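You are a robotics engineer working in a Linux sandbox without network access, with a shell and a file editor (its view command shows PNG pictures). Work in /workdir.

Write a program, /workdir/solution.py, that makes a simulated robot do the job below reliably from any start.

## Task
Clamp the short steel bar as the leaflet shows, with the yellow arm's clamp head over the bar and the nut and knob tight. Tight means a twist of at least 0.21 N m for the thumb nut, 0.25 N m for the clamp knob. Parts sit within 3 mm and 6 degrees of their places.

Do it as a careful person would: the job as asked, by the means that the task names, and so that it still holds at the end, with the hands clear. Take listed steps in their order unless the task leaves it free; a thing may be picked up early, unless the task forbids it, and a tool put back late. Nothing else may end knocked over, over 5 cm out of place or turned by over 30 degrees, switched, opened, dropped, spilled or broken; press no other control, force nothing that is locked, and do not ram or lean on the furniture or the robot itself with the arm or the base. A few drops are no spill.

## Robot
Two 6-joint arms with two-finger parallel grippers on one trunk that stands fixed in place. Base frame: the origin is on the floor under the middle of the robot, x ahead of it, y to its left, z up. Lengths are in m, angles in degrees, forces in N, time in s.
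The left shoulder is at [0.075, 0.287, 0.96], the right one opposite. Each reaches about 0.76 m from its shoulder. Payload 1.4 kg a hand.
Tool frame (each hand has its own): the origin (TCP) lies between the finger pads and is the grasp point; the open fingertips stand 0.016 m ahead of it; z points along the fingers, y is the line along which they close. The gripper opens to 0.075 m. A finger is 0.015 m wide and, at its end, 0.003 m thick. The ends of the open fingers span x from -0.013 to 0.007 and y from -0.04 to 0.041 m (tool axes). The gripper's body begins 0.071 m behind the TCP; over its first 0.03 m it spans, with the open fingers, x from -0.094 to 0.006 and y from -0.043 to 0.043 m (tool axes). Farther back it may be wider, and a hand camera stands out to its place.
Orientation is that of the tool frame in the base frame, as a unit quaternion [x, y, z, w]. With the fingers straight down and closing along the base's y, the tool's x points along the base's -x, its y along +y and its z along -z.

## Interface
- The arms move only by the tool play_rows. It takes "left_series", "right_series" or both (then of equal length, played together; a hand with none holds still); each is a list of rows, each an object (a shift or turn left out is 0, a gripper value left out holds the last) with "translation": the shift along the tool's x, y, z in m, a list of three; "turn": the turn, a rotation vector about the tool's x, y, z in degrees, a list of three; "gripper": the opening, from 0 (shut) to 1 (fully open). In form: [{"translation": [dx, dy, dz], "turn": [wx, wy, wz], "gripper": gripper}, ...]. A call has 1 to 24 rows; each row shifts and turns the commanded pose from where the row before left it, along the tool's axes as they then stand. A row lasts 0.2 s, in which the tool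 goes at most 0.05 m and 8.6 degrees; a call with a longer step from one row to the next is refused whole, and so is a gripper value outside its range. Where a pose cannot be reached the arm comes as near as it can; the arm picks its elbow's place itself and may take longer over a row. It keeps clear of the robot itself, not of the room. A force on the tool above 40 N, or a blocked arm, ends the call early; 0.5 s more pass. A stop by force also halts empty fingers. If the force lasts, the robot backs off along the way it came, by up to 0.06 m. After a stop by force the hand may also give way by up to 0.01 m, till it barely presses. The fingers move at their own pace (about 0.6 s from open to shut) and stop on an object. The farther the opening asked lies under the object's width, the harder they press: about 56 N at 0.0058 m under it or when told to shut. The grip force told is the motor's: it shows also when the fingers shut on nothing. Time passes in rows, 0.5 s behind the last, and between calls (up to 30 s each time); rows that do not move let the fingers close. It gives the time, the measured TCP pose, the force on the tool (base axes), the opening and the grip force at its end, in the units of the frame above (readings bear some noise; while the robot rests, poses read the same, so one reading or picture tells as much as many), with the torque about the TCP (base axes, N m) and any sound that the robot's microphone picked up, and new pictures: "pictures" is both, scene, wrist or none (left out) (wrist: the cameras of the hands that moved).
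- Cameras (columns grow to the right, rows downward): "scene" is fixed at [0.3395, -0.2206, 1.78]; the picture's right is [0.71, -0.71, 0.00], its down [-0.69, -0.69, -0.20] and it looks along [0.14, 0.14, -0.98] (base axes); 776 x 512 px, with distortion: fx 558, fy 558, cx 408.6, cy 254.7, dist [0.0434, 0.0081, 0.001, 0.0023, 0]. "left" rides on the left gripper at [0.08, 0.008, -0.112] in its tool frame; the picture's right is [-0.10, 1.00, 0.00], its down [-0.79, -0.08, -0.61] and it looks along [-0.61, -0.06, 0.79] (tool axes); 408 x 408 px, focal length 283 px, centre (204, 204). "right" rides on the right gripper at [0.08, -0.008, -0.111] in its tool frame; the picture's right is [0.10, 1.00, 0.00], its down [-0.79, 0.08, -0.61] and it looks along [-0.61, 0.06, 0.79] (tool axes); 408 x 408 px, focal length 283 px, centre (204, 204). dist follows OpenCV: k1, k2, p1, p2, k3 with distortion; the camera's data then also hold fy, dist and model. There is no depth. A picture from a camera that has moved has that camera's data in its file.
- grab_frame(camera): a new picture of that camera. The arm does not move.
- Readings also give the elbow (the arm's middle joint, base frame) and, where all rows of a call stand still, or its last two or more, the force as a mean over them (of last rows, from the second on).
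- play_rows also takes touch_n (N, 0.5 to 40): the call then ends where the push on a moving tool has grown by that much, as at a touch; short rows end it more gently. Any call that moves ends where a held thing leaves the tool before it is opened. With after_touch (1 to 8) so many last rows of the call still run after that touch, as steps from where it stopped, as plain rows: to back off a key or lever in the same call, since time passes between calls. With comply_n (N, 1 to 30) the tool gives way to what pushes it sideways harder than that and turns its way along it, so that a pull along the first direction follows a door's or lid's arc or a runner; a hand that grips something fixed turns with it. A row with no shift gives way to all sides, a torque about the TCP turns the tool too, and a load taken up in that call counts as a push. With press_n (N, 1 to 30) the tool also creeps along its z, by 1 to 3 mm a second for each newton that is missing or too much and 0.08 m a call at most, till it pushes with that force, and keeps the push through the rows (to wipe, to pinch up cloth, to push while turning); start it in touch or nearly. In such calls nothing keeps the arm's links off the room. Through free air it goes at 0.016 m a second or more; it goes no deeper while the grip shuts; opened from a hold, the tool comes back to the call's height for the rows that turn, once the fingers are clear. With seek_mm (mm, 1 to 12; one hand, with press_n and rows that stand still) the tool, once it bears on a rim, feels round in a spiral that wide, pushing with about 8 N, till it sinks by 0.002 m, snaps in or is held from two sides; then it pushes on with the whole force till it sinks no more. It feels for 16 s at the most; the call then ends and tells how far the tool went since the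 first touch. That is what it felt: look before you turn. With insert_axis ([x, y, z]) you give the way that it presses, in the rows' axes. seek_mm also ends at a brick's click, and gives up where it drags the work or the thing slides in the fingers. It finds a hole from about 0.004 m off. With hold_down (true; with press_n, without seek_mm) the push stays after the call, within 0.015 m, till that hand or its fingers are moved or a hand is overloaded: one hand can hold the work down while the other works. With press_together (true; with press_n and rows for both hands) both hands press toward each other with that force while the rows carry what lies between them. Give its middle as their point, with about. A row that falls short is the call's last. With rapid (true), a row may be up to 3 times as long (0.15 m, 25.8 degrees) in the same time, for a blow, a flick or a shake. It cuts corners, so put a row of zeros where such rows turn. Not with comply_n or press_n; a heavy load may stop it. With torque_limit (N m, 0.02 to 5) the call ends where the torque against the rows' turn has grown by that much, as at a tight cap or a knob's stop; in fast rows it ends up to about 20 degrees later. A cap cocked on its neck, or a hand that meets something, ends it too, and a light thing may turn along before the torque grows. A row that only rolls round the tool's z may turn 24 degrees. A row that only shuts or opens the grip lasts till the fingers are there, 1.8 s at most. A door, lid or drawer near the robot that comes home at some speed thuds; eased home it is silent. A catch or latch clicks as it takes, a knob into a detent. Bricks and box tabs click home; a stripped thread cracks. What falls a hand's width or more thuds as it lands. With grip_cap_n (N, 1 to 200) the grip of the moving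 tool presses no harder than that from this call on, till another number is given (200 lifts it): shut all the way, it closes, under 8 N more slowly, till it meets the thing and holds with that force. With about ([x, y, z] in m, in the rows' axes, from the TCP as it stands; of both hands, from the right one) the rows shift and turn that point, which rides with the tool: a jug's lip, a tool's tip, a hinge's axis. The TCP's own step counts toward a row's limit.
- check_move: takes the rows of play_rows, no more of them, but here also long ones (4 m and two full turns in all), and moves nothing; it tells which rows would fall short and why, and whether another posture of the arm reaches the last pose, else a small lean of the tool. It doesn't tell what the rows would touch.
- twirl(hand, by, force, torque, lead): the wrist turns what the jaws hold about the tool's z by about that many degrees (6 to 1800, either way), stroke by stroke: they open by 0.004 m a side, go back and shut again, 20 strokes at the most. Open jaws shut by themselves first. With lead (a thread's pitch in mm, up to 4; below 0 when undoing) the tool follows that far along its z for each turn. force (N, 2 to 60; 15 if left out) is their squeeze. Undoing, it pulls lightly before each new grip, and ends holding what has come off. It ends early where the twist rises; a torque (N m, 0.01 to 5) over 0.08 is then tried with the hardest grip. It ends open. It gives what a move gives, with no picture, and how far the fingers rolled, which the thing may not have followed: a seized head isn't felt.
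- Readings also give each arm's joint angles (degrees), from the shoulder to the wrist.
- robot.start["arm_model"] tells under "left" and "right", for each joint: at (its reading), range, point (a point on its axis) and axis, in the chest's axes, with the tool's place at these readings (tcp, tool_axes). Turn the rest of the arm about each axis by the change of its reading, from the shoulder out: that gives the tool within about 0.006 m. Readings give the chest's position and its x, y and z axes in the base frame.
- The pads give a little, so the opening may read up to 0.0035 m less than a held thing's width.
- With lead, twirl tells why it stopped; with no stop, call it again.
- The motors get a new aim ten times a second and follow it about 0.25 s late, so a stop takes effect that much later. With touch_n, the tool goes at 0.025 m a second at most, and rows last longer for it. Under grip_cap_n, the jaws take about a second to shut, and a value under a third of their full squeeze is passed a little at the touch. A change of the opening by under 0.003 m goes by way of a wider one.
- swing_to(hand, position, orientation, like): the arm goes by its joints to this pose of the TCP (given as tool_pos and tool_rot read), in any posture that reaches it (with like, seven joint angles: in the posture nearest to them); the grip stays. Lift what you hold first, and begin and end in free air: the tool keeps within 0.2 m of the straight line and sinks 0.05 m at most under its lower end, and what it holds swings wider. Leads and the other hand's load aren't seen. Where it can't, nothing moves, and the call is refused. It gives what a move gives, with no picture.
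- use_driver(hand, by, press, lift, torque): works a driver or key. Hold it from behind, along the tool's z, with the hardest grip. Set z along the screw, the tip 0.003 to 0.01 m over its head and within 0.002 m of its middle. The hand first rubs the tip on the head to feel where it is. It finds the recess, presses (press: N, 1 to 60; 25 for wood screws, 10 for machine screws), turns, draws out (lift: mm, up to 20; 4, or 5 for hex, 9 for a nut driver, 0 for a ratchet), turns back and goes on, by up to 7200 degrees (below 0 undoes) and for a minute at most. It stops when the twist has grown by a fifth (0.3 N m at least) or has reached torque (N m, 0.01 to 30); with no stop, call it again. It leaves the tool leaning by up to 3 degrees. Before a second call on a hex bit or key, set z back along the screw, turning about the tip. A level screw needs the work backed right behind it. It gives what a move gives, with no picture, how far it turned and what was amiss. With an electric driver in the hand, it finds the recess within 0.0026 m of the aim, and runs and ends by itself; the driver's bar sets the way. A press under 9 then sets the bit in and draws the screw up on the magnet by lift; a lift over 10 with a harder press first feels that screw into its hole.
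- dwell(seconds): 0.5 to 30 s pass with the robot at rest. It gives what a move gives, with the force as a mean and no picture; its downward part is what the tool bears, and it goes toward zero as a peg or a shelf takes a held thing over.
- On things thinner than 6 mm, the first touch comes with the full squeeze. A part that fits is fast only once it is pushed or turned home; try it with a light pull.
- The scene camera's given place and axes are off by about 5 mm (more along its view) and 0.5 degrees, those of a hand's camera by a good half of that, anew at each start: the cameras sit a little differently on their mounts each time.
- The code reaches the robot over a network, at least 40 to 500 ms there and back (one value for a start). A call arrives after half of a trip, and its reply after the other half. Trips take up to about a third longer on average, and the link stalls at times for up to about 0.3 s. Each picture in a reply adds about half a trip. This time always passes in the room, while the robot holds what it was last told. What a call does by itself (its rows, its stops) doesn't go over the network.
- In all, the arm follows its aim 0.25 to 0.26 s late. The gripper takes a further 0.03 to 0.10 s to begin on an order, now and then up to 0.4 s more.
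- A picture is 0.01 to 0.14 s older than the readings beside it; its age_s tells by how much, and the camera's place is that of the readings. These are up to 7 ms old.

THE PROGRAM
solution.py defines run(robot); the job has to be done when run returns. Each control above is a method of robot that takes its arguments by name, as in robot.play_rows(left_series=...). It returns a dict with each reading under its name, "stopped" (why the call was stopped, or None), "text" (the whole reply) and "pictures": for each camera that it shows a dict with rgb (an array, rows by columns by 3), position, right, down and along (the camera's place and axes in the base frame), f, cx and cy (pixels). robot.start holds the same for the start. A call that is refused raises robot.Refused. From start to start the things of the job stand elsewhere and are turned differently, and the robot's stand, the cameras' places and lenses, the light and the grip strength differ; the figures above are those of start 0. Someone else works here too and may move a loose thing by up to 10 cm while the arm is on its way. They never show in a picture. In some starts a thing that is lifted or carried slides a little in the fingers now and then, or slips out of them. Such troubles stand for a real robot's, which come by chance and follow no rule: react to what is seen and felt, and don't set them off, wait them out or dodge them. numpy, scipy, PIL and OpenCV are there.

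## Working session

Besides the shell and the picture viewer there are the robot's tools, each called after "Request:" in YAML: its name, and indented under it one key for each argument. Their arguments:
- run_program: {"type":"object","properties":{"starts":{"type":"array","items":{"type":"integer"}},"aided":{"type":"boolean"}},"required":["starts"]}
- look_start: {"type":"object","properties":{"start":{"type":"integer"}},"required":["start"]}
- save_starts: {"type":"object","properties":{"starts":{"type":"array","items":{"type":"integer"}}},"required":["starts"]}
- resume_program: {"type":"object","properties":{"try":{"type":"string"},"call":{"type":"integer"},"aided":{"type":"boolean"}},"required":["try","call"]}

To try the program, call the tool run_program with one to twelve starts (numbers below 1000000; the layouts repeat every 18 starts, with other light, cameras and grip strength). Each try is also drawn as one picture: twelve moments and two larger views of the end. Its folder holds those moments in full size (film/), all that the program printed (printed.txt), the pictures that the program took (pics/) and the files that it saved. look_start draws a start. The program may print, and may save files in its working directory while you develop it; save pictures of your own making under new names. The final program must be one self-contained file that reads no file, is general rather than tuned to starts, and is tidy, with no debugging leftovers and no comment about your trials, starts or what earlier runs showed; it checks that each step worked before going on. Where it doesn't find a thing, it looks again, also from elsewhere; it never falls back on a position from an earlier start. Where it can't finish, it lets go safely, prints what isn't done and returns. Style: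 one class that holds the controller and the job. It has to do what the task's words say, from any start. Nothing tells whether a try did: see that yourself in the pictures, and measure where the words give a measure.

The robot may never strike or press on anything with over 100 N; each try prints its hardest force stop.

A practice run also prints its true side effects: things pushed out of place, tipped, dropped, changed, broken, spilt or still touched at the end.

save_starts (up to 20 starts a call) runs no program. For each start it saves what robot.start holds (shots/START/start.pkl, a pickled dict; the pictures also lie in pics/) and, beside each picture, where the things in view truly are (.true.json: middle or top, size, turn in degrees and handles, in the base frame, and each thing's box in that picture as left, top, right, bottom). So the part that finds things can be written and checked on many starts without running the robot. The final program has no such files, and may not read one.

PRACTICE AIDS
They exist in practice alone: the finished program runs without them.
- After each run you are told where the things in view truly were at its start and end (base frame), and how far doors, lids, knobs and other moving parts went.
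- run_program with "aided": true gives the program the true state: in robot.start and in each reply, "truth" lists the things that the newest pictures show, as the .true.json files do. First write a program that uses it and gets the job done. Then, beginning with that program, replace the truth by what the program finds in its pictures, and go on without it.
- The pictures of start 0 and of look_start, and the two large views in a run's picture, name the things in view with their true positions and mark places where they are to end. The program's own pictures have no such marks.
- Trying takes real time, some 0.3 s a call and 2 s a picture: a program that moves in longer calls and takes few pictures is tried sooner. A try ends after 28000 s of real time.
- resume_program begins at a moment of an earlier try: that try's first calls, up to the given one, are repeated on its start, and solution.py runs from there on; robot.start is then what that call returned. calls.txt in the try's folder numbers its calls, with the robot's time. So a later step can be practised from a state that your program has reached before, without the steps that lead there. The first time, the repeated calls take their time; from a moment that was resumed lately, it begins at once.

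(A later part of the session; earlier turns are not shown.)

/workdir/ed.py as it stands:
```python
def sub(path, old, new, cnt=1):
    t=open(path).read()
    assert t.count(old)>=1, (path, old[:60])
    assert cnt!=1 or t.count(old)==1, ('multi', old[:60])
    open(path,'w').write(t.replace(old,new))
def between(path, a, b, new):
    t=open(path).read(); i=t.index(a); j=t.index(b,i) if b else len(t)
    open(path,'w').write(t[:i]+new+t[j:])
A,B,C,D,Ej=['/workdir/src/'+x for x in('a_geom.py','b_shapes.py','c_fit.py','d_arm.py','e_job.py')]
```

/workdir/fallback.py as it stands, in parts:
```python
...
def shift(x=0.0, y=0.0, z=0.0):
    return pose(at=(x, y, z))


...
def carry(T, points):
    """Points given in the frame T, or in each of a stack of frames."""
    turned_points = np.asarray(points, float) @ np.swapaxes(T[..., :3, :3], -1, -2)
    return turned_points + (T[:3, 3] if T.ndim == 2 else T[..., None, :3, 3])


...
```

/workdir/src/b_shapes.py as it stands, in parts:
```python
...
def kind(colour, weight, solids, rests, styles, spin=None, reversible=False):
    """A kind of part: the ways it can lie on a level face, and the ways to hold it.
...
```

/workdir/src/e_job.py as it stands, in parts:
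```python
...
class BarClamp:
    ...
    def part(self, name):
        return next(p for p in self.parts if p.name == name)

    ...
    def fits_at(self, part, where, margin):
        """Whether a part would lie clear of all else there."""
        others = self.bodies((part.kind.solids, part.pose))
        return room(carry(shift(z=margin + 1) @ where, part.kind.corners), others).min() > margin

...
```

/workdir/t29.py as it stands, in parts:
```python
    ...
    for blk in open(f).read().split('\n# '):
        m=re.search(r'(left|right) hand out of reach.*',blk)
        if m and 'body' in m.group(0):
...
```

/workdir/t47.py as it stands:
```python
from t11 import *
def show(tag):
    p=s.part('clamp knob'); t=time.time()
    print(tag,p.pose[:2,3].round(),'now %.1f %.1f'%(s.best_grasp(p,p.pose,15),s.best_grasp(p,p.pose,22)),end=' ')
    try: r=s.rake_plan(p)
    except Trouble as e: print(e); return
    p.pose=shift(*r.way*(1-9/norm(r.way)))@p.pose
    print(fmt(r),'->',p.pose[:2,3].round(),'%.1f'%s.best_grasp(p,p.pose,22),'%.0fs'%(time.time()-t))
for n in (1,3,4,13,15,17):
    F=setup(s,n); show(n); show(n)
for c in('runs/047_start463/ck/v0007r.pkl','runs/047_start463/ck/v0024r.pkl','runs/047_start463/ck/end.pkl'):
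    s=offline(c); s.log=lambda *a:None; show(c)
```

```bash
cd /workdir && cat src/c_fit.py
```

```text
# ---------------------------------------------------------------- fitting shapes to pictures

EDGE_NOISE = 1.0  # pixels
SIZE_NOISE = 0.2  # mm that a body may look larger or smaller than it is, and so nearer or farther


def view_of(picture):
    """A picture with its lens distortion taken out, and the camera's pose as the robot tells it."""
    f, centre = picture["f"], np.array([picture["cx"], picture["cy"]]) - 0.5
    rgb = np.ascontiguousarray(picture["rgb"])
    if "dist" in picture:
        lens = np.array([[f, 0, centre[0]], [0, picture["fy"], centre[1]], [0, 0, 1]])
        plain = np.array([[f, 0, centre[0]], [0, f, centre[1]], [0, 0, 1]])
        rgb = cv2.undistort(rgb, lens, np.array(picture["dist"], float), None, plain)
    axes = Rotation.from_matrix(np.c_[picture["right"], picture["down"], picture["along"]]).as_matrix()
    return Record(rgb=cv2.GaussianBlur(rgb.astype(np.float32), (0, 0), 0.6), f=f, centre=centre,
                  size=np.array(rgb.shape[1::-1]), told=pose(axes, 1000 * np.array(picture["position"])))


def project(view, points):
    return points[..., :2] / np.maximum(points[..., 2:], 1) * view.f + view.centre


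def rays_through(view, pixels):
    return np.c_[(pixels - view.centre) / view.f, np.ones(len(pixels))]


def within(view, pixels, margin=0):
    return ((pixels >= margin) & (pixels <= view.size - 1 - margin)).all(-1)


def sample(image, pixels):
    pixels = pixels.astype(np.float32)
    return cv2.remap(image, pixels[..., 0], pixels[..., 1], cv2.INTER_LINEAR, borderMode=cv2.BORDER_REPLICATE)


def tone(rgb):
    """Log colour as brightness, red against green, and blue against both."""
    return np.log(rgb + 12) @ np.array([[0.5, 1.2, -0.5], [0.6, -1.2, -0.5], [0.2, 0.0, 1.0]], np.float32)


def flow(view, T, points):
    """Pixels of a body's points, and how they move with a twist of the body."""
    c = carry(T, points)
    lens = np.zeros((len(c), 2, 3))
    lens[:, 0, 0] = lens[:, 1, 1] = view.f / c[:, 2]
    lens[:, :, 2] = -view.f * c[:, :2] / c[:, 2:] ** 2
    along = lens @ T[:3, :3]
    return project(view, c), np.concatenate([np.radians(np.cross(points[:, None], along)), along], 2)


def outline(view, solids, T, others, up):
    """The edge points of a body that a camera can see, with the step of colour to expect at each."""
    eye = inv(T)[:3, 3]
    keep = []
    for s in solids:
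        facing = (s.planes[:, :3] @ eye + s.planes[:, 3] > 0)[s.sides]
        keep.append((facing[:, 0] != facing[:, 1]) | (s.sharp & facing[:, 0]))
    index = np.flatnonzero(np.concatenate(keep))
    points, tangents = (np.vstack([getattr(s, k) for s in solids])[index] for k in ("points", "tangents"))
    c = carry(T, points)
    pixels = project(view, c)
    along = project(view, carry(T, points + tangents)) - pixels
    ok = np.flatnonzero((c[:, 2] > 20) & within(view, pixels, 4) & (norm(along, axis=1) * c[:, 2] > 0.2 * view.f))
    index, points, c, pixels, along = index[ok], points[ok], c[ok], pixels[ok], along[ok]
    across = along[:, ::-1] * (1, -1) / norm(along, axis=1)[:, None]
    probes = np.vstack([pixels + k * across for k in (0, -1, 1, -3, 3)])
    depth, colours, normals = cast([(solids, T)] + others, rays_through(view, probes))
    colours, light = colours.reshape(5, -1), (normals @ up).reshape(5, -1)
    light[colours == ""] = 1
    shades = np.array([COLOURS[k] for k in colours[1:3].ravel()]).reshape(2, -1, 3) * (0.55 + 0.45 * light[1:3, :, None])
    shades = tone(np.where((colours[1:3] == "hole")[..., None], 0.35 * shades[::-1], shades))
    step = shades[1] - shades[0]
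    step[(colours[1] == colours[2]) | (colours[1:3] == "hole").any(0), 1:] = 0
    normals = normals.reshape(5, -1, 3)
    grazing = ((normals[1:3] * c).sum(2) > -0.4 * norm(c, axis=1)) & (colours[1:3] != "")
    unsure = (norm(step, axis=1) < 0.2) | (grazing | np.isin(colours[1:3], ("steel", "finger"))).any(0)
    step[norm(step, axis=1) < 0.2] = X
    ok = ((depth[:len(c)] > c[:, 2] - 0.8) & ~(colours == "hand").any(0)
          & ((colours[1] != colours[2]) | ((normals[1] * normals[2]).sum(1) < 0.8)))
    return Record(index=index[ok], points=points[ok], across=across[ok], unsure=unsure[ok],
                  step=step[ok], colours=colours[1:3, ok],
                  weight=np.minimum(1, norm(along[ok], axis=1) * 0.75))


def likeness(steps, expected, unsure):
    """From 0 to 1: how well steps of colour that are seen agree with those expected."""
    size = norm(steps, axis=-1)
    trust = np.where(norm(expected[..., 1:], axis=-1, keepdims=True) > 0.15, np.float32([0.25, 1, 1]), np.float32([1, 0.5, 0.5]))
    steps, expected = steps * trust, expected * trust
    cosine = (steps * expected).sum(-1) / (norm(steps, axis=-1) * norm(expected, axis=-1) + 1e-6)
    cosine = np.where(unsure, np.maximum(np.maximum(cosine, -0.85 * cosine), 0.7), np.maximum(cosine, 0.3))
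    return cosine ** 3 * size ** 2 / (size ** 2 + 0.12 ** 2)


def edges_near(view, edge, pixels, reach):
    """Looks across each edge point for steps in the picture: their offsets and their likeness."""
    offsets = np.arange(-reach - 2, reach + 2.01, 0.5)
    line = pixels[:, None] + offsets[:, None] * edge.across[:, None]
    beside = edge.across[:, None, ::-1] * (1, -1)
    profile = sum(sample(view.rgb, line + k * beside) for k in (-1.2, 0, 1.2)) / 3
    slope = norm(profile[:, 4:] - profile[:, :-4], axis=2)
    before, peak, after = slope[:, :-2], slope[:, 1:-1], slope[:, 2:]
    tones = tone(profile)
    score = likeness(tones[:, 6:] - tones[:, :-6], edge.step[:, None], edge.unsure[:, None])
    score *= (peak > before) & (peak >= after)
    found = offsets[3:-3] + 0.25 * np.clip((after - before) / (2 * peak - before - after + 1e-9), -1, 1)
    best = np.argsort(-score, 1)[:, :max(2, int(reach // 2))]
    return np.take_along_axis(found, best, 1), np.take_along_axis(score, best, 1)


def refine(view, edge, T, prior, firmness, widths):
    """Draws a body's edges onto those in the picture, looking less and less widely."""
    for width in widths:
        pixels, motion = flow(view, T, edge.points)
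        J = np.einsum("ni,nij->nj", edge.across, motion)
        found, score = edges_near(view, edge, pixels, np.ceil(2.5 * width))
        off, twist = twist_between(prior, T), np.zeros(6)
        away = edge.points.mean(0) - inv(T)[:3, 3]
        depth = np.r_[0, 0, 0, away] * SIZE_NOISE / norm(edge.points.std(0))
        for _ in range(4):
            miss = found - (J @ twist)[:, None]
            belief = score * np.exp(-0.5 * (miss / width) ** 2)
            total = belief.sum(1)
            aim = (belief * found).sum(1) / (total + 1e-9)
            weight = edge.weight * total / (total + 0.25)
            info = (J.T * weight) @ J / (EDGE_NOISE * max(1, width)) ** 2
            pull = (J.T * weight) @ aim / (EDGE_NOISE * max(1, width)) ** 2
            blur = np.eye(6) - np.outer(info @ depth, depth) / (1 + depth @ info @ depth)
            info, pull = blur @ info, blur @ pull
            twist = np.linalg.solve(info + firmness, pull - firmness @ off)
        T = twisted(T, twist)
    off = off + twist
    matched = edge.weight @ belief.max(1)
    return Record(pose=T, info=info, matched=matched, share=matched / edge.weight.sum(), edge=edge,
                  merit=matched - off @ firmness @ off, aim=aim - J @ twist, weight=weight)


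def likely_poses(view, edge, T, covariance, count):
    """Tries many poses round T against a blurred chart of the picture's edges and gives the best few."""
    pick = np.unique(np.linspace(0, len(edge.points) - 1, 300).astype(int))
    pixels, motion = flow(view, T, edge.points[pick])
    tones = cv2.resize(tone(view.rgb), None, fx=0.5, fy=0.5, interpolation=cv2.INTER_AREA)
    low = np.maximum((pixels.min(0) / 2 - 40).astype(int), 0)
    high = (pixels.max(0) / 2 + 40).astype(int)
    slopes = [cv2.Sobel(tones[low[1]:high[1], low[0]:high[0]], -1, *d, ksize=1) for d in ((1, 0), (0, 1))]
    sector = np.round(np.arctan2(edge.across[pick, 1], edge.across[pick, 0]) / (np.pi / 6))
    trend = np.sign(edge.step[pick]) * (np.abs(edge.step[pick]) > (0.35, 0.18, 0.3))
    _, first, kind = np.unique(np.c_[sector % 12, trend, edge.unsure[pick]], axis=0, return_index=True,
                               return_inverse=True)
    charts = []
    for k in pick[first]:
        cos, sin = edge.across[k].tolist()
        steps, side = cos * slopes[0] + sin * slopes[1], cos * slopes[1] - sin * slopes[0]
        power = (steps ** 2).sum(2)
        chart = likeness(steps, edge.step[k].astype(np.float32), edge.unsure[k]) \
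            * (power / (power + (side ** 2).sum(2) + 1e-6)) ** 3
        chart = cv2.GaussianBlur(cv2.dilate(chart.astype(np.float32), np.ones((3, 3))), (0, 0), 1.0)
        charts.append(np.pad(chart - cv2.blur(chart, (15, 15)) * 0.7, 1))
    charts, firmness = np.array(charts), inv(covariance)

    def merit(twists):
        at = ((pixels + np.einsum("nij,kj->kni", motion, twists, optimize=True)) / 2 - low + 1.25).astype(int)
        at = np.clip(at, 0, np.array(charts.shape[:0:-1]) - 1)
        return charts[kind.ravel(), at[..., 1], at[..., 0]] @ edge.weight[pick] \
            - 0.3 * ((twists @ firmness) * twists).sum(1)

    draw, root = np.random.default_rng(0), np.linalg.cholesky(covariance)
    twists = 1.3 * draw.standard_normal((4000, 6)) @ root.T
    grain = np.linalg.cholesky(inv(firmness + np.einsum("nij,nik->jk", motion, motion) / len(pick) / 3 ** 2))
    twists = twists[np.argsort(-merit(twists))[:40]]
    for scale in (1, 0.8, 0.6, 0.4):
        tries = twists[:, None] + scale * draw.standard_normal((40, 30, 6)) @ grain.T
        tries[:, 0] = twists
        twists = tries[np.arange(40), merit(tries.reshape(-1, 6)).reshape(40, 30).argmax(1)]
    chosen = []
    for twist in twists[np.argsort(-merit(twists))]:
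        if len(chosen) < count and all(norm(motion @ (twist - other), axis=1).mean() > 3 for other in chosen):
            chosen.append(twist)
    return [twisted(T, twist) for twist in chosen]


def fit(view, solids, prior, covariance, others, up, search=0):
    """The pose of a body in the camera's axes, near a prior one; None if too little of it is in view."""
    edge, firmness = outline(view, solids, prior, others, up), inv(covariance)
    if len(edge.points) < 8:
        return None
    starts = [prior] + (likely_poses(view, edge, prior, covariance, search) if search else [])
    best = max((refine(view, edge, T, prior, firmness, (4, 2.5, 1.5, 1)) for T in starts), key=lambda r: r.merit)
    edge = outline(view, solids, best.pose, others, up)
    if len(edge.points) < 8:
        return None
    return refine(view, edge, best.pose, prior, firmness, (2, 1.2, 0.8))


# ---------------------------------------------------------------- telling things by colour

# Ranges of red against green and of blue against both.  They overlap, since gloss washes each paint toward grey.
HUES = {"table": (-0.6, -0.125, -0.35, 0.2), "grey": (-0.125, 0.3, -0.35, 0.25), "blue": (-2, 0, 0.2, 2),
        "red": (0.6, 3, -1.2, 0), "cherry": (0.6, 3, -2, 0), "orange": (0.46, 1.2, -3, -0.25),
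        "yellow": (-0.2, 0.5, -4, -0.9), "brass": (-0.05, 0.6, -1.5, -0.72), "wood": (0.02, 0.55, -0.8, -0.28)}


def colour_masks(view):
    """Which pixels show which colour; the grey of the gripper at the picture's lower edge sets the balance."""
    tones = tone(view.rgb)
    red, blue = np.moveaxis(tones[..., 1:] - np.median(tones[-40:, 130:-130, 1:], axis=(0, 1)), 2, 0)
    masks = {name: (a < red) & (red <= b) & (c < blue) & (blue <= d) for name, (a, b, c, d) in HUES.items()}
    ground = np.median(tones[..., 0][masks["table"]]) if masks["table"].sum() > 500 else np.median(tones[..., 0])
    masks["dark"] = (masks["grey"] | masks["table"]) & (tones[..., 0] < ground - 0.7)
    masks["bright"] = masks["grey"] & (tones[..., 0] > ground + 0.6)
    masks["steel"] = masks["grey"]
    return masks


def silhouette(view, bodies, grow=0):
    """The pixels that (solids, pose) pairs cover."""
    mask = np.zeros(view.size[::-1], np.uint8)
    for solids, T in bodies:
        for s in solids:
            corners = carry(T, s.points if len(s.points) > 24 else s.corners)
            if (corners[:, 2] > 10).sum() > 2:
                pixels = np.clip(project(view, corners[corners[:, 2] > 10]), -5000, 5000)
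                cv2.fillConvexPoly(mask, cv2.convexHull(pixels.round().astype(np.int32)), 1)
    return cv2.dilate(mask, np.ones((2 * grow + 1,) * 2, np.uint8)) > 0


def on_level(view, camera, pixels, height):
    """Where the rays through pixels meet a level plane; far away for those that rise."""
    rays = rays_through(view, pixels) @ camera[:3, :3].T
    return camera[:3, 3] + rays * ((height - camera[2, 3]) / np.minimum(rays[:, 2:], -1e-3))


def guess_fixture(view, masks, camera):
    """The level pose that lays the red bridge, the yellow arm and the grey plate best on their colours, and how well."""
    rows, columns = np.nonzero(masks["red"])
    seeds = np.unique((on_level(view, camera, np.c_[columns, rows], 95)[:, :2] / 10).round(), axis=0) * 10
    seeds = seeds[norm(seeds - camera[:2, 3], axis=1) < 700]
    if not len(seeds):
        return 0, None
    seeds = seeds[::1 + len(seeds) // 200]
    marks = [("red", 2, lattice(np.r_[-175, -90:90:25], (PIN_HOLE,), (92,))),
             ("red", -1, lattice(range(-175, 90, 40), (PIN_HOLE - 60, PIN_HOLE + 50), (104,))),
             ("yellow", 3, lattice((PARKED,), range(0, 130, 20), (92,))),
             ("grey", 0.5, lattice(range(-170, 90, 60), (-120, -70, -20), (PLATE_TOP,))),
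             ("table", 0.5, lattice((-215, 115), range(-120, 90, 50), (0,)))]
    turns = np.array([pose(Z * yaw) @ shift(-x, -PIN_HOLE) for yaw in range(0, 360, 5) for x in (-70, 40)])
    poses = np.repeat(turns[None], len(seeds), 0)
    poses[..., :2, 3] += seeds[:, None]
    poses, score = poses.reshape(-1, 4, 4), 0
    for colour, weight, points in marks:
        chart = cv2.GaussianBlur(np.pad(masks[colour].astype(np.float32), 1), (0, 0), 2.5)
        pixels = np.clip(project(view, carry(inv(camera) @ poses, points)) + 1.5, 0, view.size + 1).astype(int)
        score = score + weight * (chart[pixels[..., 1], pixels[..., 0]] * within(view, pixels - 1)).sum(1)
    return score.max(), poses[score.argmax()]
```

```bash
cd /workdir && python3 - <<'E'
from ed import *
sub(Ej,'''carry(shift(z=margin + 1) @ where, part.kind.corners)''','''carry(shift(z=max(margin + 1, 3)) @ where, part.kind.corners)''')
E
python3 t47.py
```

```text
1 [132. 112.] now inf inf rake(right cost16.0 way[-22.2 -61.1  -0. ] <137.5 128.0 38.0 y-173 t59>) -> [112.  59.] 2.8 2s
1 [112.  59.] now 2.6 2.8 rake(right cost8.1 way[ -0. -65.  -0.] <112.5 77.3 39.3 y-66 t53>) -> [112.   3.] 1.9 3s
3 [143.  76.] now 3.4 inf rake(left cost8.3 way[-32.5 -56.3  -0. ] <150.9 92.9 39.3 y-126 t53>) -> [115.  28.] 1.5 3s
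3 [115.  28.] now 1.5 1.5 rake(left cost6.7 way[ -5.2 -29.5  -0. ] <117.0 46.6 39.9 y-83 t50>) -> [111.   7.] 1.3 2s
4 [125. 123.] now inf inf rake(right cost14.0 way[ 32.5 -56.3  -0. ] <112.2 136.6 38.0 y-126 t59>) -> [153.  75.] 1.7 3s
4 [153.  75.] now 1.7 1.7 rake(right cost6.8 way[-15. -26.  -0.] <161.9 90.8 39.9 y-120 t50>) -> [142.  56.] 1.6 6s
13 [120. 122.] now inf inf rake(right cost14.3 way[ 22.2 -61.1  -0. ] <112.4 138.3 38.0 y-124 t59>) -> [139.  70.] 1.6 2s
13 [139.  70.] now 1.7 1.6 rake(right cost7.2 way[ -0. -30.  -0.] <138.8 88.9 40.5 y-69 t47>) -> [139.  49.] 1.7 6s
15 [163. 130.] now 4.3 4.6 rake(right cost12.7 way[-32.5 -56.3  -0. ] <172.1 144.4 38.0 y177 t59>) -> [135.  81.] 1.8 4s
15 [135.  81.] now 1.7 1.8 rake(right cost7.2 way[ -5.2 -29.5  -0. ] <138.7 99.3 39.9 y-100 t50>) -> [132.  60.] 1.7 4s
17 [192.  87.] now 4.7 inf rake(right cost15.6 way[-56.3 -32.5  -0. ] <211.4 91.0 38.0 y-57 t59>) -> [143.  59.] 2.5 2s
17 [143.  59.] now 2.8 2.5 rake(right cost10.1 way[-32.5 -56.3  -0. ] <152.3 74.8 39.3 y-144 t53>) -> [115.  11.] 2.4 3s
runs/047_start463/ck/v0007r.pkl [121. 124.] now inf inf rake(right cost16.1 way[ 32.5 -56.3  -0. ] <108.6 137.2 38.1 y-126 t59>) -> [149.  75.] 1.7 2s
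runs/047_start463/ck/v0024r.pkl [110. 103.] now inf 8.1 rake(right cost9.6 way[ -0. -65.  -0.] <111.4 120.7 38.7 y-110 t56>) -> [110.  47.] 1.8 2s
runs/047_start463/ck/end.pkl [108. 104.] now inf inf no hand can take the clamp knob to its place
```

```bash
cd /workdir && cat runs/04[0-7]*/replies.txt | grep -vE "^(# | clock|clock|left_|right_|chest|head pan|stops so far|(left|right) joints allow)" | sed -E 's/[-0-9.]+/N/g; s/(left|right)/H/g' | cut -c1-230 | sort | uniq -c | sort -rn | head -40
```

```text
    118 hardest press of base, trunk or arm so far: N N
     42 stopped in row N (H hand): the torque grew by the amount asked; the commanded pose is now the measured one
     22 the H forearm leant on something, up to N N
     18 H hand out of reach, approached as far as the arm can: row N (row N: the arm would meet the robot's body; short by N m and N degrees)
     15 stopped in row N (H hand): the held thing H the tool; the commanded pose is now the measured one
     12 stopped in row N (H hand): the force on the tool passed its limit at N N (the readings are from after the stop); the commanded pose is now the measured one
      2 heard: thud
      1 H hand out of reach, approached as far as the arm can: row N (row N: the arm would meet the other arm; short by N m and N degrees)
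      1 H hand out of reach, approached as far as the arm can: row N (row N: joint N at its end (N is at the shoulder); short by N m and N degrees)
```

```bash
cd /workdir && for d in runs/04[0-7]*; do n=$(grep -c "forearm leant" $d/replies.txt); [ $n -gt 0 ] && echo "$d $n $(grep 'forearm leant' $d/replies.txt | sed 's/.*up to//' | tr '\n' ' ') $(grep -B30 'forearm leant' $d/replies.txt | grep -E '^# ' | cut -c1-7 | tr '\n' ' ')"; done; for d in runs/04[0-7]*; do n=$(grep  "passed its limit" $d/replies.txt | wc -l); [ $n -gt 0 ] && echo "$d $n $(grep 'stops so far' $d/replies.txt | tail -1)"; done
```

```text
runs/043_start304 22  11 N  17 N  18 N  20 N  28 N  32 N  32 N  27 N  29 N  31 N  34 N  32 N  29 N  28 N  32 N  33 N  33 N  27 N  29 N  32 N  33 N  33 N  # 114 p # 115 p # 116 p # 117 p # 118 p # 119 p # 121 p # 122 p # 123 p # 124 p # 125 p # 127 p # 128 p # 129 p # 130 p # 131 p # 133 p # 134 p # 135 p # 136 p # 137 p # 139 p 
runs/044_start312 1 stops so far: 1, the hardest at 40 N
runs/044_start316 3 stops so far: 3, the hardest at 42 N
runs/044_start317 1 stops so far: 1, the hardest at 40 N
runs/044_start318 2 stops so far: 2, the hardest at 40 N
runs/044_start321 4 stops so far: 4, the hardest at 40 N
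runs/047_start454 1 stops so far: 1, the hardest at 40 Ngrep: runs/040_start115/replies.txt: No such file or directory
bash: [: -gt: unary operator expected
grep: runs/040_start117/replies.txt: No such file or directory
bash: [: -gt: unary operator expected
grep: runs/040_start115/replies.txt: No such file or directory
grep: runs/040_start117/replies.txt: No such file or directory
```

```bash
cd /workdir && cp solution.py /tmp/built_prev.py; ./build && cp solution.py fallback.py && cp stub.py solution.py && cat stub.py dev.py | head -60
```

```text
import sys; sys.path.insert(0,'/workdir')
from harness import run
import os; os.environ["OMP_NUM_THREADS"]="1"; os.environ["OPENBLAS_NUM_THREADS"]="1"
import pickle,json,time,sys
for f in('src/a_geom.py','model0.py','src/b_shapes.py','src/c_fit.py','src/d_arm.py','src/e_job.py'): exec(open('/workdir/'+f).read())
from mont import mont
np.set_printoptions(precision=2,suppress=True,linewidth=170)
MOUNT={'left':pose((-28.42,-31.36,91.75),(80,8,-111)),'right':pose((-30.55,-27.7,81.11),(80,-8,-111))}
def trueF(truth):
    arm=[t for t in truth if 'clamp arm' in t['name']][0]; a=np.array(arm['axis']); a/=norm(a); b=np.cross(Z,a)
    return pose(np.array([a,b,Z]).T,np.array(arm['centre'])*1e3+130*a-68*b-92*Z)
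def draw(view,rs,k=2,txt=''):
    im=cv2.resize((255*(view.rgb[...,::-1]/255)**.75).astype(np.uint8),None,fx=k,fy=k,interpolation=cv2.INTER_CUBIC)
    for r in rs:
        if r is None: continue
        px=project(view,carry(r.pose,r.edge.points))
        for p,w in zip(px,r.weight/r.edge.weight):
            cv2.circle(im,tuple((((p+.5)*k-.5)*16).astype(int)),14,(255,255,0) if w>.4 else (255,0,255),-1,cv2.LINE_AA,4)
    if im.shape[0]==im.shape[1]: im=im[::-1,::-1].copy()
    cv2.putText(im,txt,(5,im.shape[0]-8),0,.6,(255,255,255),2)
    return im
```

Request:
run_program:
  starts: [505,507,508,517,521,523,526,535,539,512,520,519]
  aided: true

```text
start 505: the program ran to its end; ended at 1249 s after 680 calls; force stops 0; side effects: none; picture: runs/048_start505/film.png
truly, at the start (base frame, m): vee block middle [0.329, 0.34, 0.755], turned -94.0 degrees; vee block middle [0.256, 0.147, 0.755], turned -67.0 degrees; end stop middle [0.206, 0.241, 0.753], turned 86.0 degrees; short steel bar middle [0.361, 0.183, 0.76], turned -45.0 degrees; index pin middle [0.636, -0.106, 0.767], turned -45.0 degrees; small ram middle [0.679, -0.148, 0.776], turned -45.0 degrees; thumb nut middle [0.534, -0.162, 0.748], turned -137.0 degrees; clamp knob middle [0.699, -0.011, 0.754], turned -61.0 degrees; small clamp arm middle [0.483, 0.143, 0.832], slid to 0.0 (shut 0.0, open 0.164); leaflet middle [0.608, 0.319, 0.873], turned -49.0 degrees; shaft collar middle [0.155, 0.559, 0.748], turned -45.0 degrees
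truly, at the end (base frame, m): vee block middle [0.554, 0.031, 0.767], turned 135.0 degrees; vee block middle [0.5, -0.023, 0.767], turned 135.0 degrees; end stop middle [0.461, -0.063, 0.765], turned -45.0 degrees; short steel bar middle [0.526, 0.003, 0.782], turned -45.0 degrees; index pin middle [0.608, 0.084, 0.851], turned -30.0 degrees; thumb nut middle [0.449, -0.074, 0.785], turned -97.0 degrees; clamp knob middle [0.528, 0.002, 0.86], turned 135.0 degrees; shaft collar middle [0.155, 0.559, 0.748], turned -45.0 degrees; leaflet middle [0.608, 0.319, 0.873], turned -49.0 degrees; flat parts box right side middle [-0.015, 0.562, 0.741], turned to 0.0 degrees (shut 90.0, open 0.0)
truly, parts that move: small clamp arm slides from 0 (shut) to 164 (open) mm: 0 at the start, 0 to 131.8 on the way, 131.7 at the end; flat parts box right lid wing turns from 90 (shut) to 0 (open) degrees: 0 at the start, 0 to 0 on the way, 0 at the end; flat parts box right side turns from 90 (shut) to 0 (open) degrees: 0 at the start, 0 to 0 on the way, 0 at the end
The bar is clamped.

start 507: the program ran to its end; ended at 1115 s after 528 calls; force stops 0; side effects: none; picture: runs/048_start507/film.png
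truly, at the start (base frame, m): vee block middle [0.254, 0.35, 0.755], turned -152.0 degrees; vee block middle [0.291, 0.25, 0.755], turned -9.0 degrees; end stop middle [0.376, 0.451, 0.753], turned 29.0 degrees; short steel bar middle [0.361, 0.325, 0.76], turned -45.0 degrees; index pin middle [0.636, 0.035, 0.767], turned -45.0 degrees; small ram middle [0.679, -0.007, 0.776], turned -45.0 degrees; thumb nut middle [0.58, -0.027, 0.748], turned -169.0 degrees; clamp knob middle [0.682, 0.098, 0.754], turned -167.0 degrees; small clamp arm middle [0.483, 0.285, 0.832], slid to 0.0 (shut 0.0, open 0.164); leaflet middle [0.595, 0.488, 0.873], turned -53.0 degrees; steel pinion middle [0.099, 0.629, 0.748], turned -45.0 degrees
truly, at the end (base frame, m): vee block middle [0.554, 0.172, 0.767], turned 135.0 degrees; vee block middle [0.5, 0.118, 0.767], turned 135.0 degrees; end stop middle [0.461, 0.079, 0.765], turned 135.0 degrees; short steel bar middle [0.526, 0.144, 0.782], turned -45.0 degrees; index pin middle [0.608, 0.227, 0.851], turned -30.0 degrees; small ram middle [0.526, 0.146, 0.83], turned -26.0 degrees; clamp knob middle [0.526, 0.146, 0.86], turned 0.0 degrees; leaflet middle [0.595, 0.488, 0.873], turned -53.0 degrees; steel pinion middle [0.099, 0.629, 0.748], turned -45.0 degrees; small clamp arm middle [0.574, 0.194, 0.832], slid to 0.1286 (shut 0.0, open 0.164); shaft collar middle [0.156, 0.7, 0.748], turned -45.0 degrees
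truly, parts that move: small clamp arm slides from 0 (shut) to 164 (open) mm: 0 at the start, 0 to 130.8 on the way, 128.6 at the end
The bar is clamped.

start 508: the program ran to its end; ended at 1515 s after 719 calls; force stops 0; side effects: none; picture: runs/048_start508/film.png
truly, at the start (base frame, m): vee block middle [0.22, 0.052, 0.755], turned 3.0 degrees; vee block middle [0.263, 0.191, 0.755], turned 178.0 degrees; end stop middle [0.274, 0.31, 0.753], turned 168.0 degrees; short steel bar middle [0.326, 0.148, 0.76], turned -45.0 degrees; index pin middle [0.601, -0.141, 0.767], turned -45.0 degrees; small ram middle [0.643, -0.184, 0.776], turned -45.0 degrees; thumb nut middle [0.619, -0.263, 0.748], turned -63.0 degrees; clamp knob middle [0.665, -0.033, 0.754], turned -73.0 degrees; small clamp arm middle [0.447, 0.108, 0.832], slid to 0.0 (shut 0.0, open 0.164); leaflet middle [0.531, 0.299, 0.873], turned -48.0 degrees
truly, at the end (base frame, m): vee block middle [0.465, -0.059, 0.767], turned -45.0 degrees; vee block middle [0.519, -0.005, 0.767], turned 135.0 degrees; end stop middle [0.425, -0.098, 0.765], turned 135.0 degrees; short steel bar middle [0.491, -0.032, 0.782], turned 135.0 degrees; index pin middle [0.573, 0.049, 0.851], turned -44.0 degrees; thumb nut middle [0.414, -0.109, 0.785], turned -30.0 degrees; clamp knob middle [0.492, -0.032, 0.86], turned 125.0 degrees; leaflet middle [0.531, 0.299, 0.873], turned -48.0 degrees; flat parts box right back ear middle [0.008, 0.585, 0.741], turned to 0.0 degrees (shut 90.0, open 0.0); flat parts box right lid wing middle [0.057, 0.648, 0.741], turned to 0.0 degrees (shut 90.0, open 0.0); flat parts box right side middle [-0.05, 0.527, 0.741], turned to 0.0 degrees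 (shut 90.0, open 0.0)
truly, parts that move: small clamp arm slides from 0 (shut) to 164 (open) mm: 0 at the start, 0 to 130.9 on the way, 130.8 at the end; flat parts box right back ear turns from 90 (shut) to 0 (open) degrees: 0 at the start, 0 to 0 on the way, 0 at the end; flat parts box right lid wing turns from 90 (shut) to 0 (open) degrees: 0 at the start, 0 to 0 on the way, 0 at the end; flat parts box right side turns from 90 (shut) to 0 (open) degrees: 0 at the start, 0 to 0 on the way, 0 at the end; flat parts box right front ear turns from 90 (shut) to 0 (open) degrees: -0 at the start, -0 to -0 on the way, -0 at the end
The bar is clamped.

start 517: the program ran to its end; ended at 1273 s after 676 calls; force stops 0; side effects: none; picture: runs/048_start517/film.png
truly, at the start (base frame, m): vee block middle [0.232, 0.055, 0.755], turned 54.0 degrees; vee block middle [0.181, 0.133, 0.755], turned 24.0 degrees; end stop middle [0.325, 0.241, 0.753], turned -134.0 degrees; short steel bar middle [0.326, 0.148, 0.76], turned -45.0 degrees; index pin middle [0.601, -0.141, 0.767], turned -45.0 degrees; small ram middle [0.644, -0.184, 0.776], turned -45.0 degrees; thumb nut middle [0.658, -0.284, 0.748], turned -44.0 degrees; clamp knob middle [0.662, -0.03, 0.754], turned -47.0 degrees; small clamp arm middle [0.447, 0.108, 0.832], slid to 0.0 (shut 0.0, open 0.164)
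truly, at the end (base frame, m): vee block middle [0.518, -0.004, 0.767], turned -45.0 degrees; vee block middle [0.465, -0.058, 0.767], turned -45.0 degrees; end stop middle [0.425, -0.098, 0.765], turned -45.0 degrees; short steel bar middle [0.49, -0.032, 0.782], turned -45.0 degrees; index pin middle [0.572, 0.05, 0.851], turned 4.0 degrees; thumb nut middle [0.414, -0.109, 0.785], turned -16.0 degrees; clamp knob middle [0.49, -0.031, 0.86], turned 150.0 degrees; shaft collar middle [0.12, 0.523, 0.748], turned -45.0 degrees; flat parts box right back ear middle [0.007, 0.585, 0.741], turned to 0.0 degrees (shut 90.0, open 0.0); flat parts box right lid wing middle [0.057, 0.648, 0.741], turned to 0.0 degrees (shut 90.0, open 0.0); flat parts box right side middle [-0.05, 0.527, 0.741], turned to 0.0 degrees (shut 90.0, open 0.0)
truly, parts that move: small clamp arm slides from 0 (shut) to 164 (open) mm: 0 at the start, 0 to 130.4 on the way, 128.6 at the end; flat parts box right back ear turns from 90 (shut) to 0 (open) degrees: 0 at the start, 0 to 0 on the way, 0 at the end; flat parts box right lid wing turns from 90 (shut) to 0 (open) degrees: 0 at the start, 0 to 0 on the way, 0 at the end; flat parts box right side turns from 90 (shut) to 0 (open) degrees: 0 at the start, 0 to 0 on the way, 0 at the end
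The bar is clamped.

start 521: the program ran to its end; ended at 1374 s after 692 calls; force stops 0; side effects: none; picture: runs/048_start521/film.png
truly, at the start (base frame, m): vee block middle [0.315, 0.377, 0.755], turned -90.0 degrees; vee block middle [0.237, 0.134, 0.755], turned -82.0 degrees; end stop middle [0.24, 0.229, 0.753], turned -34.0 degrees; short steel bar middle [0.361, 0.183, 0.76], turned -45.0 degrees; index pin middle [0.636, -0.106, 0.767], turned -45.0 degrees; small ram middle [0.679, -0.148, 0.776], turned -45.0 degrees; thumb nut middle [0.544, -0.213, 0.748], turned 137.0 degrees; clamp knob middle [0.724, -0.071, 0.754], turned 86.0 degrees; small clamp arm middle [0.483, 0.143, 0.832], slid to 0.0 (shut 0.0, open 0.164); leaflet middle [0.679, 0.231, 0.873], turned -52.0 degrees
truly, at the end (base frame, m): vee block middle [0.5, -0.023, 0.767], turned 135.0 degrees; vee block middle [0.554, 0.031, 0.767], turned -45.0 degrees; end stop middle [0.461, -0.062, 0.765], turned -45.0 degrees; short steel bar middle [0.526, 0.003, 0.782], turned 135.0 degrees; index pin middle [0.609, 0.084, 0.851], turned -30.0 degrees; thumb nut middle [0.449, -0.074, 0.785], turned 160.0 degrees; clamp knob middle [0.528, 0.002, 0.86], turned -79.0 degrees; shaft collar middle [0.156, 0.559, 0.748], turned -45.0 degrees; flat parts box right back ear middle [0.043, 0.62, 0.741], turned to 0.0 degrees (shut 90.0, open 0.0); flat parts box right side middle [-0.015, 0.562, 0.741], turned to 0.0 degrees (shut 90.0, open 0.0); flat parts box right lid wing middle [0.093, 0.684, 0.741], turned to 0.0 degrees (shut 90.0, open 0.0)
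truly, parts that move: small clamp arm slides from 0 (shut) to 164 (open) mm: 0 at the start, 0 to 131.8 on the way, 131.8 at the end; flat parts box right back ear turns from 90 (shut) to 0 (open) degrees: 0 at the start, 0 to 0 on the way, 0 at the end; flat parts box right side turns from 90 (shut) to 0 (open) degrees: 0 at the start, 0 to 0 on the way, 0 at the end; flat parts box right lid wing turns from 90 (shut) to 0 (open) degrees: 0 at the start, 0 to 0 on the way, 0 at the end
The bar is clamped.

start 523: the program ran to its end; ended at 1320 s after 716 calls; force stops 0; side effects: none; picture: runs/048_start523/film.png
truly, at the start (base frame, m): vee block middle [0.329, 0.34, 0.755], turned -94.0 degrees; vee block middle [0.256, 0.147, 0.755], turned -67.0 degrees; end stop middle [0.206, 0.241, 0.753], turned 86.0 degrees; short steel bar middle [0.361, 0.183, 0.76], turned -45.0 degrees; index pin middle [0.636, -0.106, 0.767], turned -45.0 degrees; small ram middle [0.679, -0.148, 0.776], turned -45.0 degrees; thumb nut middle [0.534, -0.162, 0.748], turned -137.0 degrees; clamp knob middle [0.699, -0.011, 0.754], turned -61.0 degrees; small clamp arm middle [0.483, 0.143, 0.832], slid to 0.0 (shut 0.0, open 0.164); leaflet middle [0.608, 0.319, 0.873], turned -49.0 degrees
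truly, at the end (base frame, m): vee block middle [0.553, 0.031, 0.767], turned 135.0 degrees; vee block middle [0.5, -0.023, 0.767], turned -45.0 degrees; end stop middle [0.461, -0.063, 0.765], turned -46.0 degrees; short steel bar middle [0.526, 0.003, 0.782], turned -45.0 degrees; index pin middle [0.608, 0.084, 0.851], turned -35.0 degrees; thumb nut middle [0.449, -0.074, 0.785], turned -113.0 degrees; clamp knob middle [0.527, 0.003, 0.86], turned 103.0 degrees; shaft collar middle [0.155, 0.559, 0.748], turned -45.0 degrees; leaflet middle [0.608, 0.319, 0.873], turned -49.0 degrees; flat parts box right back ear middle [0.043, 0.62, 0.741], turned to 0.0 degrees (shut 90.0, open 0.0); flat parts box right lid wing middle [0.093, 0.684, 0.741], turned to 0.0 degrees (shut 90.0, open 0.0)
truly, parts that move: small clamp arm slides from 0 (shut) to 164 (open) mm: 0 at the start, 0 to 130.5 on the way, 130.4 at the end; flat parts box right back ear turns from 90 (shut) to 0 (open) degrees: 0 at the start, 0 to 0 on the way, 0 at the end; flat parts box right lid wing turns from 90 (shut) to 0 (open) degrees: 0 at the start, 0 to 0 on the way, 0 at the end; flat parts box right side turns from 90 (shut) to 0 (open) degrees: 0 at the start, 0 to 0 on the way, 0 at the end
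The bar is clamped.

start 526: the program ran to its end; ended at 1293 s after 658 calls; force stops 0; side effects: none; picture: runs/048_start526/film.png
truly, at the start (base frame, m): vee block middle [0.22, 0.052, 0.755], turned 3.0 degrees; vee block middle [0.263, 0.191, 0.755], turned 178.0 degrees; end stop middle [0.274, 0.31, 0.753], turned 168.0 degrees; short steel bar middle [0.326, 0.148, 0.76], turned -45.0 degrees; index pin middle [0.601, -0.141, 0.767], turned -45.0 degrees; small ram middle [0.644, -0.184, 0.776], turned -45.0 degrees; thumb nut middle [0.619, -0.263, 0.748], turned -63.0 degrees; clamp knob middle [0.666, -0.033, 0.754], turned -73.0 degrees; small clamp arm middle [0.447, 0.108, 0.832], slid to 0.0 (shut 0.0, open 0.164); leaflet middle [0.531, 0.299, 0.873], turned -48.0 degrees
truly, at the end (base frame, m): vee block middle [0.464, -0.059, 0.767], turned -45.0 degrees; vee block middle [0.518, -0.005, 0.767], turned 135.0 degrees; end stop middle [0.425, -0.098, 0.765], turned 135.0 degrees; short steel bar middle [0.49, -0.033, 0.782], turned -45.0 degrees; index pin middle [0.572, 0.05, 0.851], turned 5.0 degrees; small ram middle [0.491, -0.031, 0.83], turned -4.0 degrees; thumb nut middle [0.414, -0.109, 0.785], turned -32.0 degrees; clamp knob middle [0.491, -0.031, 0.86], turned 133.0 degrees; leaflet middle [0.531, 0.299, 0.873], turned -48.0 degrees; flat parts box right back ear middle [0.007, 0.585, 0.741], turned to 0.0 degrees (shut 90.0, open 0.0); flat parts box right lid wing middle [0.057, 0.648, 0.741], turned to 0.0 degrees (shut 90.0, open 0.0); flat parts box right side middle [-0.05, 0.527, 0.741], turned to 0.0 degrees (shut 90.0, open 0.0)
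truly, parts that move: small clamp arm slides from 0 (shut) to 164 (open) mm: 0 at the start, 0 to 130.7 on the way, 128.7 at the end; flat parts box right back ear turns from 90 (shut) to 0 (open) degrees: 0 at the start, 0 to 0 on the way, 0 at the end; flat parts box right lid wing turns from 90 (shut) to 0 (open) degrees: 0 at the start, 0 to 0 on the way, 0 at the end; flat parts box right side turns from 90 (shut) to 0 (open) degrees: 0 at the start, 0 to 0 on the way, 0 at the end; flat parts box right front ear turns from 90 (shut) to 0 (open) degrees: -0 at the start, -0 to -0 on the way, -0 at the end
The bar is clamped.

start 535: the program ran to its end; ended at 1213 s after 624 calls; force stops 1, the hardest at 40 N; side effects: none; picture: runs/048_start535/film.png
truly, at the start (base frame, m): vee block middle [0.232, 0.055, 0.755], turned 54.0 degrees; vee block middle [0.181, 0.133, 0.755], turned 24.0 degrees; end stop middle [0.325, 0.241, 0.753], turned -134.0 degrees; short steel bar middle [0.326, 0.148, 0.76], turned -45.0 degrees; index pin middle [0.601, -0.141, 0.767], turned -45.0 degrees; small ram middle [0.644, -0.184, 0.776], turned -45.0 degrees; thumb nut middle [0.658, -0.284, 0.748], turned -44.0 degrees; clamp knob middle [0.662, -0.03, 0.754], turned -47.0 degrees; small clamp arm middle [0.447, 0.108, 0.832], slid to 0.0 (shut 0.0, open 0.164)
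truly, at the end (base frame, m): vee block middle [0.518, -0.004, 0.767], turned -45.0 degrees; vee block middle [0.465, -0.058, 0.767], turned -45.0 degrees; end stop middle [0.425, -0.098, 0.765], turned 135.0 degrees; short steel bar middle [0.49, -0.032, 0.782], turned -45.0 degrees; index pin middle [0.573, 0.049, 0.851], turned 1.0 degrees; thumb nut middle [0.414, -0.109, 0.785], turned -15.0 degrees; clamp knob middle [0.493, -0.033, 0.86], turned 150.0 degrees
truly, parts that move: small clamp arm slides from 0 (shut) to 164 (open) mm: 0 at the start, 0 to 131.7 on the way, 131.5 at the end; flat parts box right lid wing turns from 90 (shut) to 0 (open) degrees: 0 at the start, 0 to 0 on the way, 0 at the end
The bar is clamped.

start 539: the program ran to its end; ended at 1257 s after 691 calls; force stops 0; side effects: none; picture: runs/048_start539/film.png
truly, at the start (base frame, m): vee block middle [0.315, 0.377, 0.755], turned -90.0 degrees; vee block middle [0.237, 0.134, 0.755], turned -82.0 degrees; end stop middle [0.24, 0.229, 0.753], turned -34.0 degrees; short steel bar middle [0.361, 0.183, 0.76], turned -45.0 degrees; index pin middle [0.636, -0.106, 0.767], turned -45.0 degrees; small ram middle [0.679, -0.148, 0.776], turned -45.0 degrees; thumb nut middle [0.544, -0.213, 0.748], turned 137.0 degrees; clamp knob middle [0.724, -0.071, 0.754], turned 86.0 degrees; small clamp arm middle [0.483, 0.143, 0.832], slid to 0.0 (shut 0.0, open 0.164); leaflet middle [0.679, 0.231, 0.873], turned -52.0 degrees
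truly, at the end (base frame, m): vee block middle [0.5, -0.023, 0.767], turned 135.0 degrees; vee block middle [0.554, 0.031, 0.767], turned -45.0 degrees; end stop middle [0.46, -0.062, 0.765], turned -45.0 degrees; short steel bar middle [0.526, 0.003, 0.782], turned -45.0 degrees; index pin middle [0.608, 0.084, 0.851], turned -30.0 degrees; thumb nut middle [0.449, -0.074, 0.785], turned 164.0 degrees; clamp knob middle [0.528, 0.002, 0.86], turned -64.0 degrees; shaft collar middle [0.155, 0.559, 0.748], turned -45.0 degrees; flat parts box right back ear middle [0.043, 0.62, 0.741], turned to 0.0 degrees (shut 90.0, open 0.0); flat parts box right side middle [-0.015, 0.562, 0.741], turned to 0.0 degrees (shut 90.0, open 0.0); flat parts box right lid wing middle [0.093, 0.684, 0.741], turned to 0.0 degrees (shut 90.0, open 0.0)
truly, parts that move: small clamp arm slides from 0 (shut) to 164 (open) mm: 0 at the start, 0 to 131.8 on the way, 131.8 at the end; flat parts box right back ear turns from 90 (shut) to 0 (open) degrees: 0 at the start, 0 to 0 on the way, 0 at the end; flat parts box right lid wing turns from 90 (shut) to 0 (open) degrees: 0 at the start, 0 to 0 on the way, 0 at the end; flat parts box right side turns from 90 (shut) to 0 (open) degrees: 0 at the start, 0 to 0 on the way, 0 at the end
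The bar is clamped.

start 512: the program ran to its end; ended at 1376 s after 791 calls; force stops 0; side effects: none; picture: runs/048_start512/film.png
truly, at the start (base frame, m): vee block middle [0.265, 0.106, 0.755], turned -46.0 degrees; vee block middle [0.487, 0.31, 0.755], turned 127.0 degrees; end stop middle [0.277, 0.332, 0.753], turned 66.0 degrees; short steel bar middle [0.361, 0.183, 0.76], turned -45.0 degrees; index pin middle [0.636, -0.106, 0.767], turned -45.0 degrees; small ram middle [0.679, -0.148, 0.776], turned -45.0 degrees; thumb nut middle [0.498, -0.202, 0.748], turned 131.0 degrees; clamp knob middle [0.636, -0.253, 0.754], turned -14.0 degrees; small clamp arm middle [0.483, 0.143, 0.832], slid to 0.0 (shut 0.0, open 0.164)
truly, at the end (base frame, m): vee block middle [0.553, 0.03, 0.767], turned -45.0 degrees; vee block middle [0.5, -0.023, 0.767], turned 135.0 degrees; end stop middle [0.46, -0.062, 0.765], turned -45.0 degrees; short steel bar middle [0.525, 0.003, 0.782], turned -45.0 degrees; index pin middle [0.608, 0.084, 0.851], turned -35.0 degrees; thumb nut middle [0.449, -0.074, 0.785], turned 156.0 degrees; clamp knob middle [0.527, 0.003, 0.86], turned -152.0 degrees; steel pinion middle [0.099, 0.488, 0.748], turned -45.0 degrees; shaft collar middle [0.156, 0.559, 0.748], turned -45.0 degrees; flat parts box right back ear middle [0.043, 0.62, 0.741], turned to 0.0 degrees (shut 90.0, open 0.0); flat parts box right side middle [-0.015, 0.562, 0.741], turned to 0.0 degrees (shut 90.0, open 0.0); flat parts box right lid wing middle [0.093, 0.684, 0.741], turned to 0.0 degrees (shut 90.0, open 0.0)
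truly, parts that move: small clamp arm slides from 0 (shut) to 164 (open) mm: 0 at the start, 0 to 131 on the way, 130.9 at the end; flat parts box right lid wing turns from 90 (shut) to 0 (open) degrees: 0 at the start, 0 to 0 on the way, 0 at the end; flat parts box right back ear turns from 90 (shut) to 0 (open) degrees: 0 at the start, 0 to 0 on the way, 0 at the end; flat parts box right side turns from 90 (shut) to 0 (open) degrees: 0 at the start, 0 to 0 on the way, 0 at the end; flat parts box right front ear turns from 90 (shut) to 0 (open) degrees: -0 at the start, -0 to -0 on the way, -0 at the end
The bar is clamped.

start 520: the program ran to its end; ended at 1003 s after 484 calls; force stops 0; side effects: none; picture: runs/048_start520/film.png
truly, at the start (base frame, m): vee block middle [0.247, -0.155, 0.755], turned -80.0 degrees; vee block middle [0.529, -0.123, 0.755], turned -118.0 degrees; end stop middle [0.324, -0.066, 0.753], turned 134.0 degrees; short steel bar middle [0.385, -0.176, 0.76], turned -90.0 degrees; index pin middle [0.375, -0.575, 0.767], turned -90.0 degrees; small ram middle [0.375, -0.635, 0.776], turned -90.0 degrees; thumb nut middle [0.485, -0.675, 0.748], turned -64.0 degrees; clamp knob middle [0.256, -0.638, 0.754], turned 145.0 degrees; small clamp arm middle [0.442, -0.29, 0.832], slid to 0.0 (shut 0.0, open 0.164); brass flange middle [0.325, 0.235, 0.749], turned -90.0 degrees; flat parts box right front ear middle [0.304, 0.358, 0.741], turned to -0.0 degrees (shut 90.0, open 0.0); flat parts box right side middle [0.387, 0.358, 0.741], turned to 0.0 degrees (shut 90.0, open 0.0); steel pinion middle [0.415, 0.225, 0.748], turned -90.0 degrees; flat parts box right back ear middle [0.469, 0.358,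 0.741], turned to 0.0 degrees (shut 90.0, open 0.0); flat parts box front wall middle [0.305, 0.475, 0.741], turned to -0.0 degrees (shut 90.0, open 0.0); flat parts box wall top middle [0.281, 0.475, 0.741], turned to -0.0 degrees (shut 90.0, open 0.0)
truly, at the end (base frame, m): vee block middle [0.413, -0.42, 0.767], turned 90.0 degrees; vee block middle [0.336, -0.42, 0.767], turned 90.0 degrees; end stop middle [0.281, -0.42, 0.765], turned 90.0 degrees; short steel bar middle [0.374, -0.42, 0.782], turned -90.0 degrees; index pin middle [0.489, -0.419, 0.851], turned -20.0 degrees; thumb nut middle [0.265, -0.42, 0.785], turned 77.0 degrees; clamp knob middle [0.375, -0.419, 0.86], turned 4.0 degrees; small clamp arm middle [0.442, -0.419, 0.832], slid to 0.1291 (shut 0.0, open 0.164); flat parts box right front ear middle [0.304, 0.358, 0.741], turned to -0.0 degrees (shut 90.0, open 0.0); flat parts box inner wall middle [0.258, 0.475, 0.741], turned to 0.0 degrees (shut 90.0, open 0.0); flat parts box wall top middle [0.281, 0.475, 0.741], turned to -0.0 degrees (shut 90.0, open 0.0); flat parts box front wall middle [0.305, 0.475, 0.741], turned to -0.0 degrees (shut 90.0, open 0.0); flat parts box right side middle [0.387, 0.358, 0.741], turned to 0.0 degrees (shut 90.0, open 0.0); flat parts box middle [0.387, 0.475, 0.741], turned -90.0 degrees; brass flange middle [0.325, 0.235, 0.749], turned -90.0 degrees; flat parts box left front ear middle [0.304, 0.592, 0.741], turned to -0.0 degrees (shut 90.0, open 0.0)
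truly, parts that move: small clamp arm slides from 0 (shut) to 164 (open) mm: 0 at the start, 0 to 130.2 on the way, 129.1 at the end; flat parts box right front ear turns from 90 (shut) to 0 (open) degrees: -0 at the start, -0 to -0 on the way, -0 at the end; flat parts box right side turns from 90 (shut) to 0 (open) degrees: 0 at the start, 0 to 0 on the way, 0 at the end; flat parts box right back ear turns from 90 (shut) to 0 (open) degrees: 0 at the start, 0 to 0 on the way, 0 at the end; flat parts box front wall turns from 90 (shut) to 0 (open) degrees: -0 at the start, -0 to -0 on the way, -0 at the end; flat parts box wall top turns from 90 (shut) to 0 (open) degrees: -0 at the start, -0 to -0 on the way, -0 at the end; flat parts box inner wall turns from 90 (shut) to 0 (open) degrees: 0 at the start, 0 to 0 on the way, 0 at the end; flat parts box left front ear turns from 90 (shut) to 0 (open) degrees: -0 at the start, -0 to -0 on the way, -0 at the end
The bar is clamped.

start 519: the program ran to its end; ended at 1292 s after 584 calls; force stops 0; side effects: none; picture: runs/048_start519/film.png
truly, at the start (base frame, m): vee block middle [0.238, 0.087, 0.755], turned 177.0 degrees; vee block middle [0.185, 0.246, 0.755], turned 83.0 degrees; end stop middle [0.37, 0.259, 0.753], turned 178.0 degrees; short steel bar middle [0.326, 0.148, 0.76], turned -45.0 degrees; index pin middle [0.601, -0.141, 0.767], turned -45.0 degrees; small ram middle [0.644, -0.184, 0.776], turned -45.0 degrees; thumb nut middle [0.555, -0.239, 0.748], turned 59.0 degrees; clamp knob middle [0.698, -0.056, 0.754], turned -174.0 degrees; small clamp arm middle [0.447, 0.108, 0.832], slid to 0.0 (shut 0.0, open 0.164)
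truly, at the end (base frame, m): vee block middle [0.518, -0.005, 0.767], turned 135.0 degrees; vee block middle [0.464, -0.058, 0.767], turned -45.0 degrees; end stop middle [0.425, -0.097, 0.765], turned 135.0 degrees; short steel bar middle [0.491, -0.032, 0.782], turned -45.0 degrees; index pin middle [0.573, 0.049, 0.851], turned 5.0 degrees; thumb nut middle [0.414, -0.109, 0.785], turned 90.0 degrees; clamp knob middle [0.492, -0.033, 0.86], turned 17.0 degrees; shaft collar middle [0.12, 0.523, 0.748], turned -45.0 degrees; flat parts box right back ear middle [0.007, 0.585, 0.741], turned to 0.0 degrees (shut 90.0, open 0.0); flat parts box right lid wing middle [0.057, 0.648, 0.741], turned to 0.0 degrees (shut 90.0, open 0.0); flat parts box right side middle [-0.05, 0.527, 0.741], turned to 0.0 degrees (shut 90.0, open 0.0)
truly, parts that move: small clamp arm slides from 0 (shut) to 164 (open) mm: 0 at the start, 0 to 131.4 on the way, 131.2 at the end; flat parts box right lid wing turns from 90 (shut) to 0 (open) degrees: 0 at the start, 0 to 0 on the way, 0 at the end; flat parts box right back ear turns from 90 (shut) to 0 (open) degrees: 0 at the start, 0 to 0 on the way, 0 at the end; flat parts box right side turns from 90 (shut) to 0 (open) degrees: 0 at the start, 0 to 0 on the way, 0 at the end
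The bar is clamped.
```

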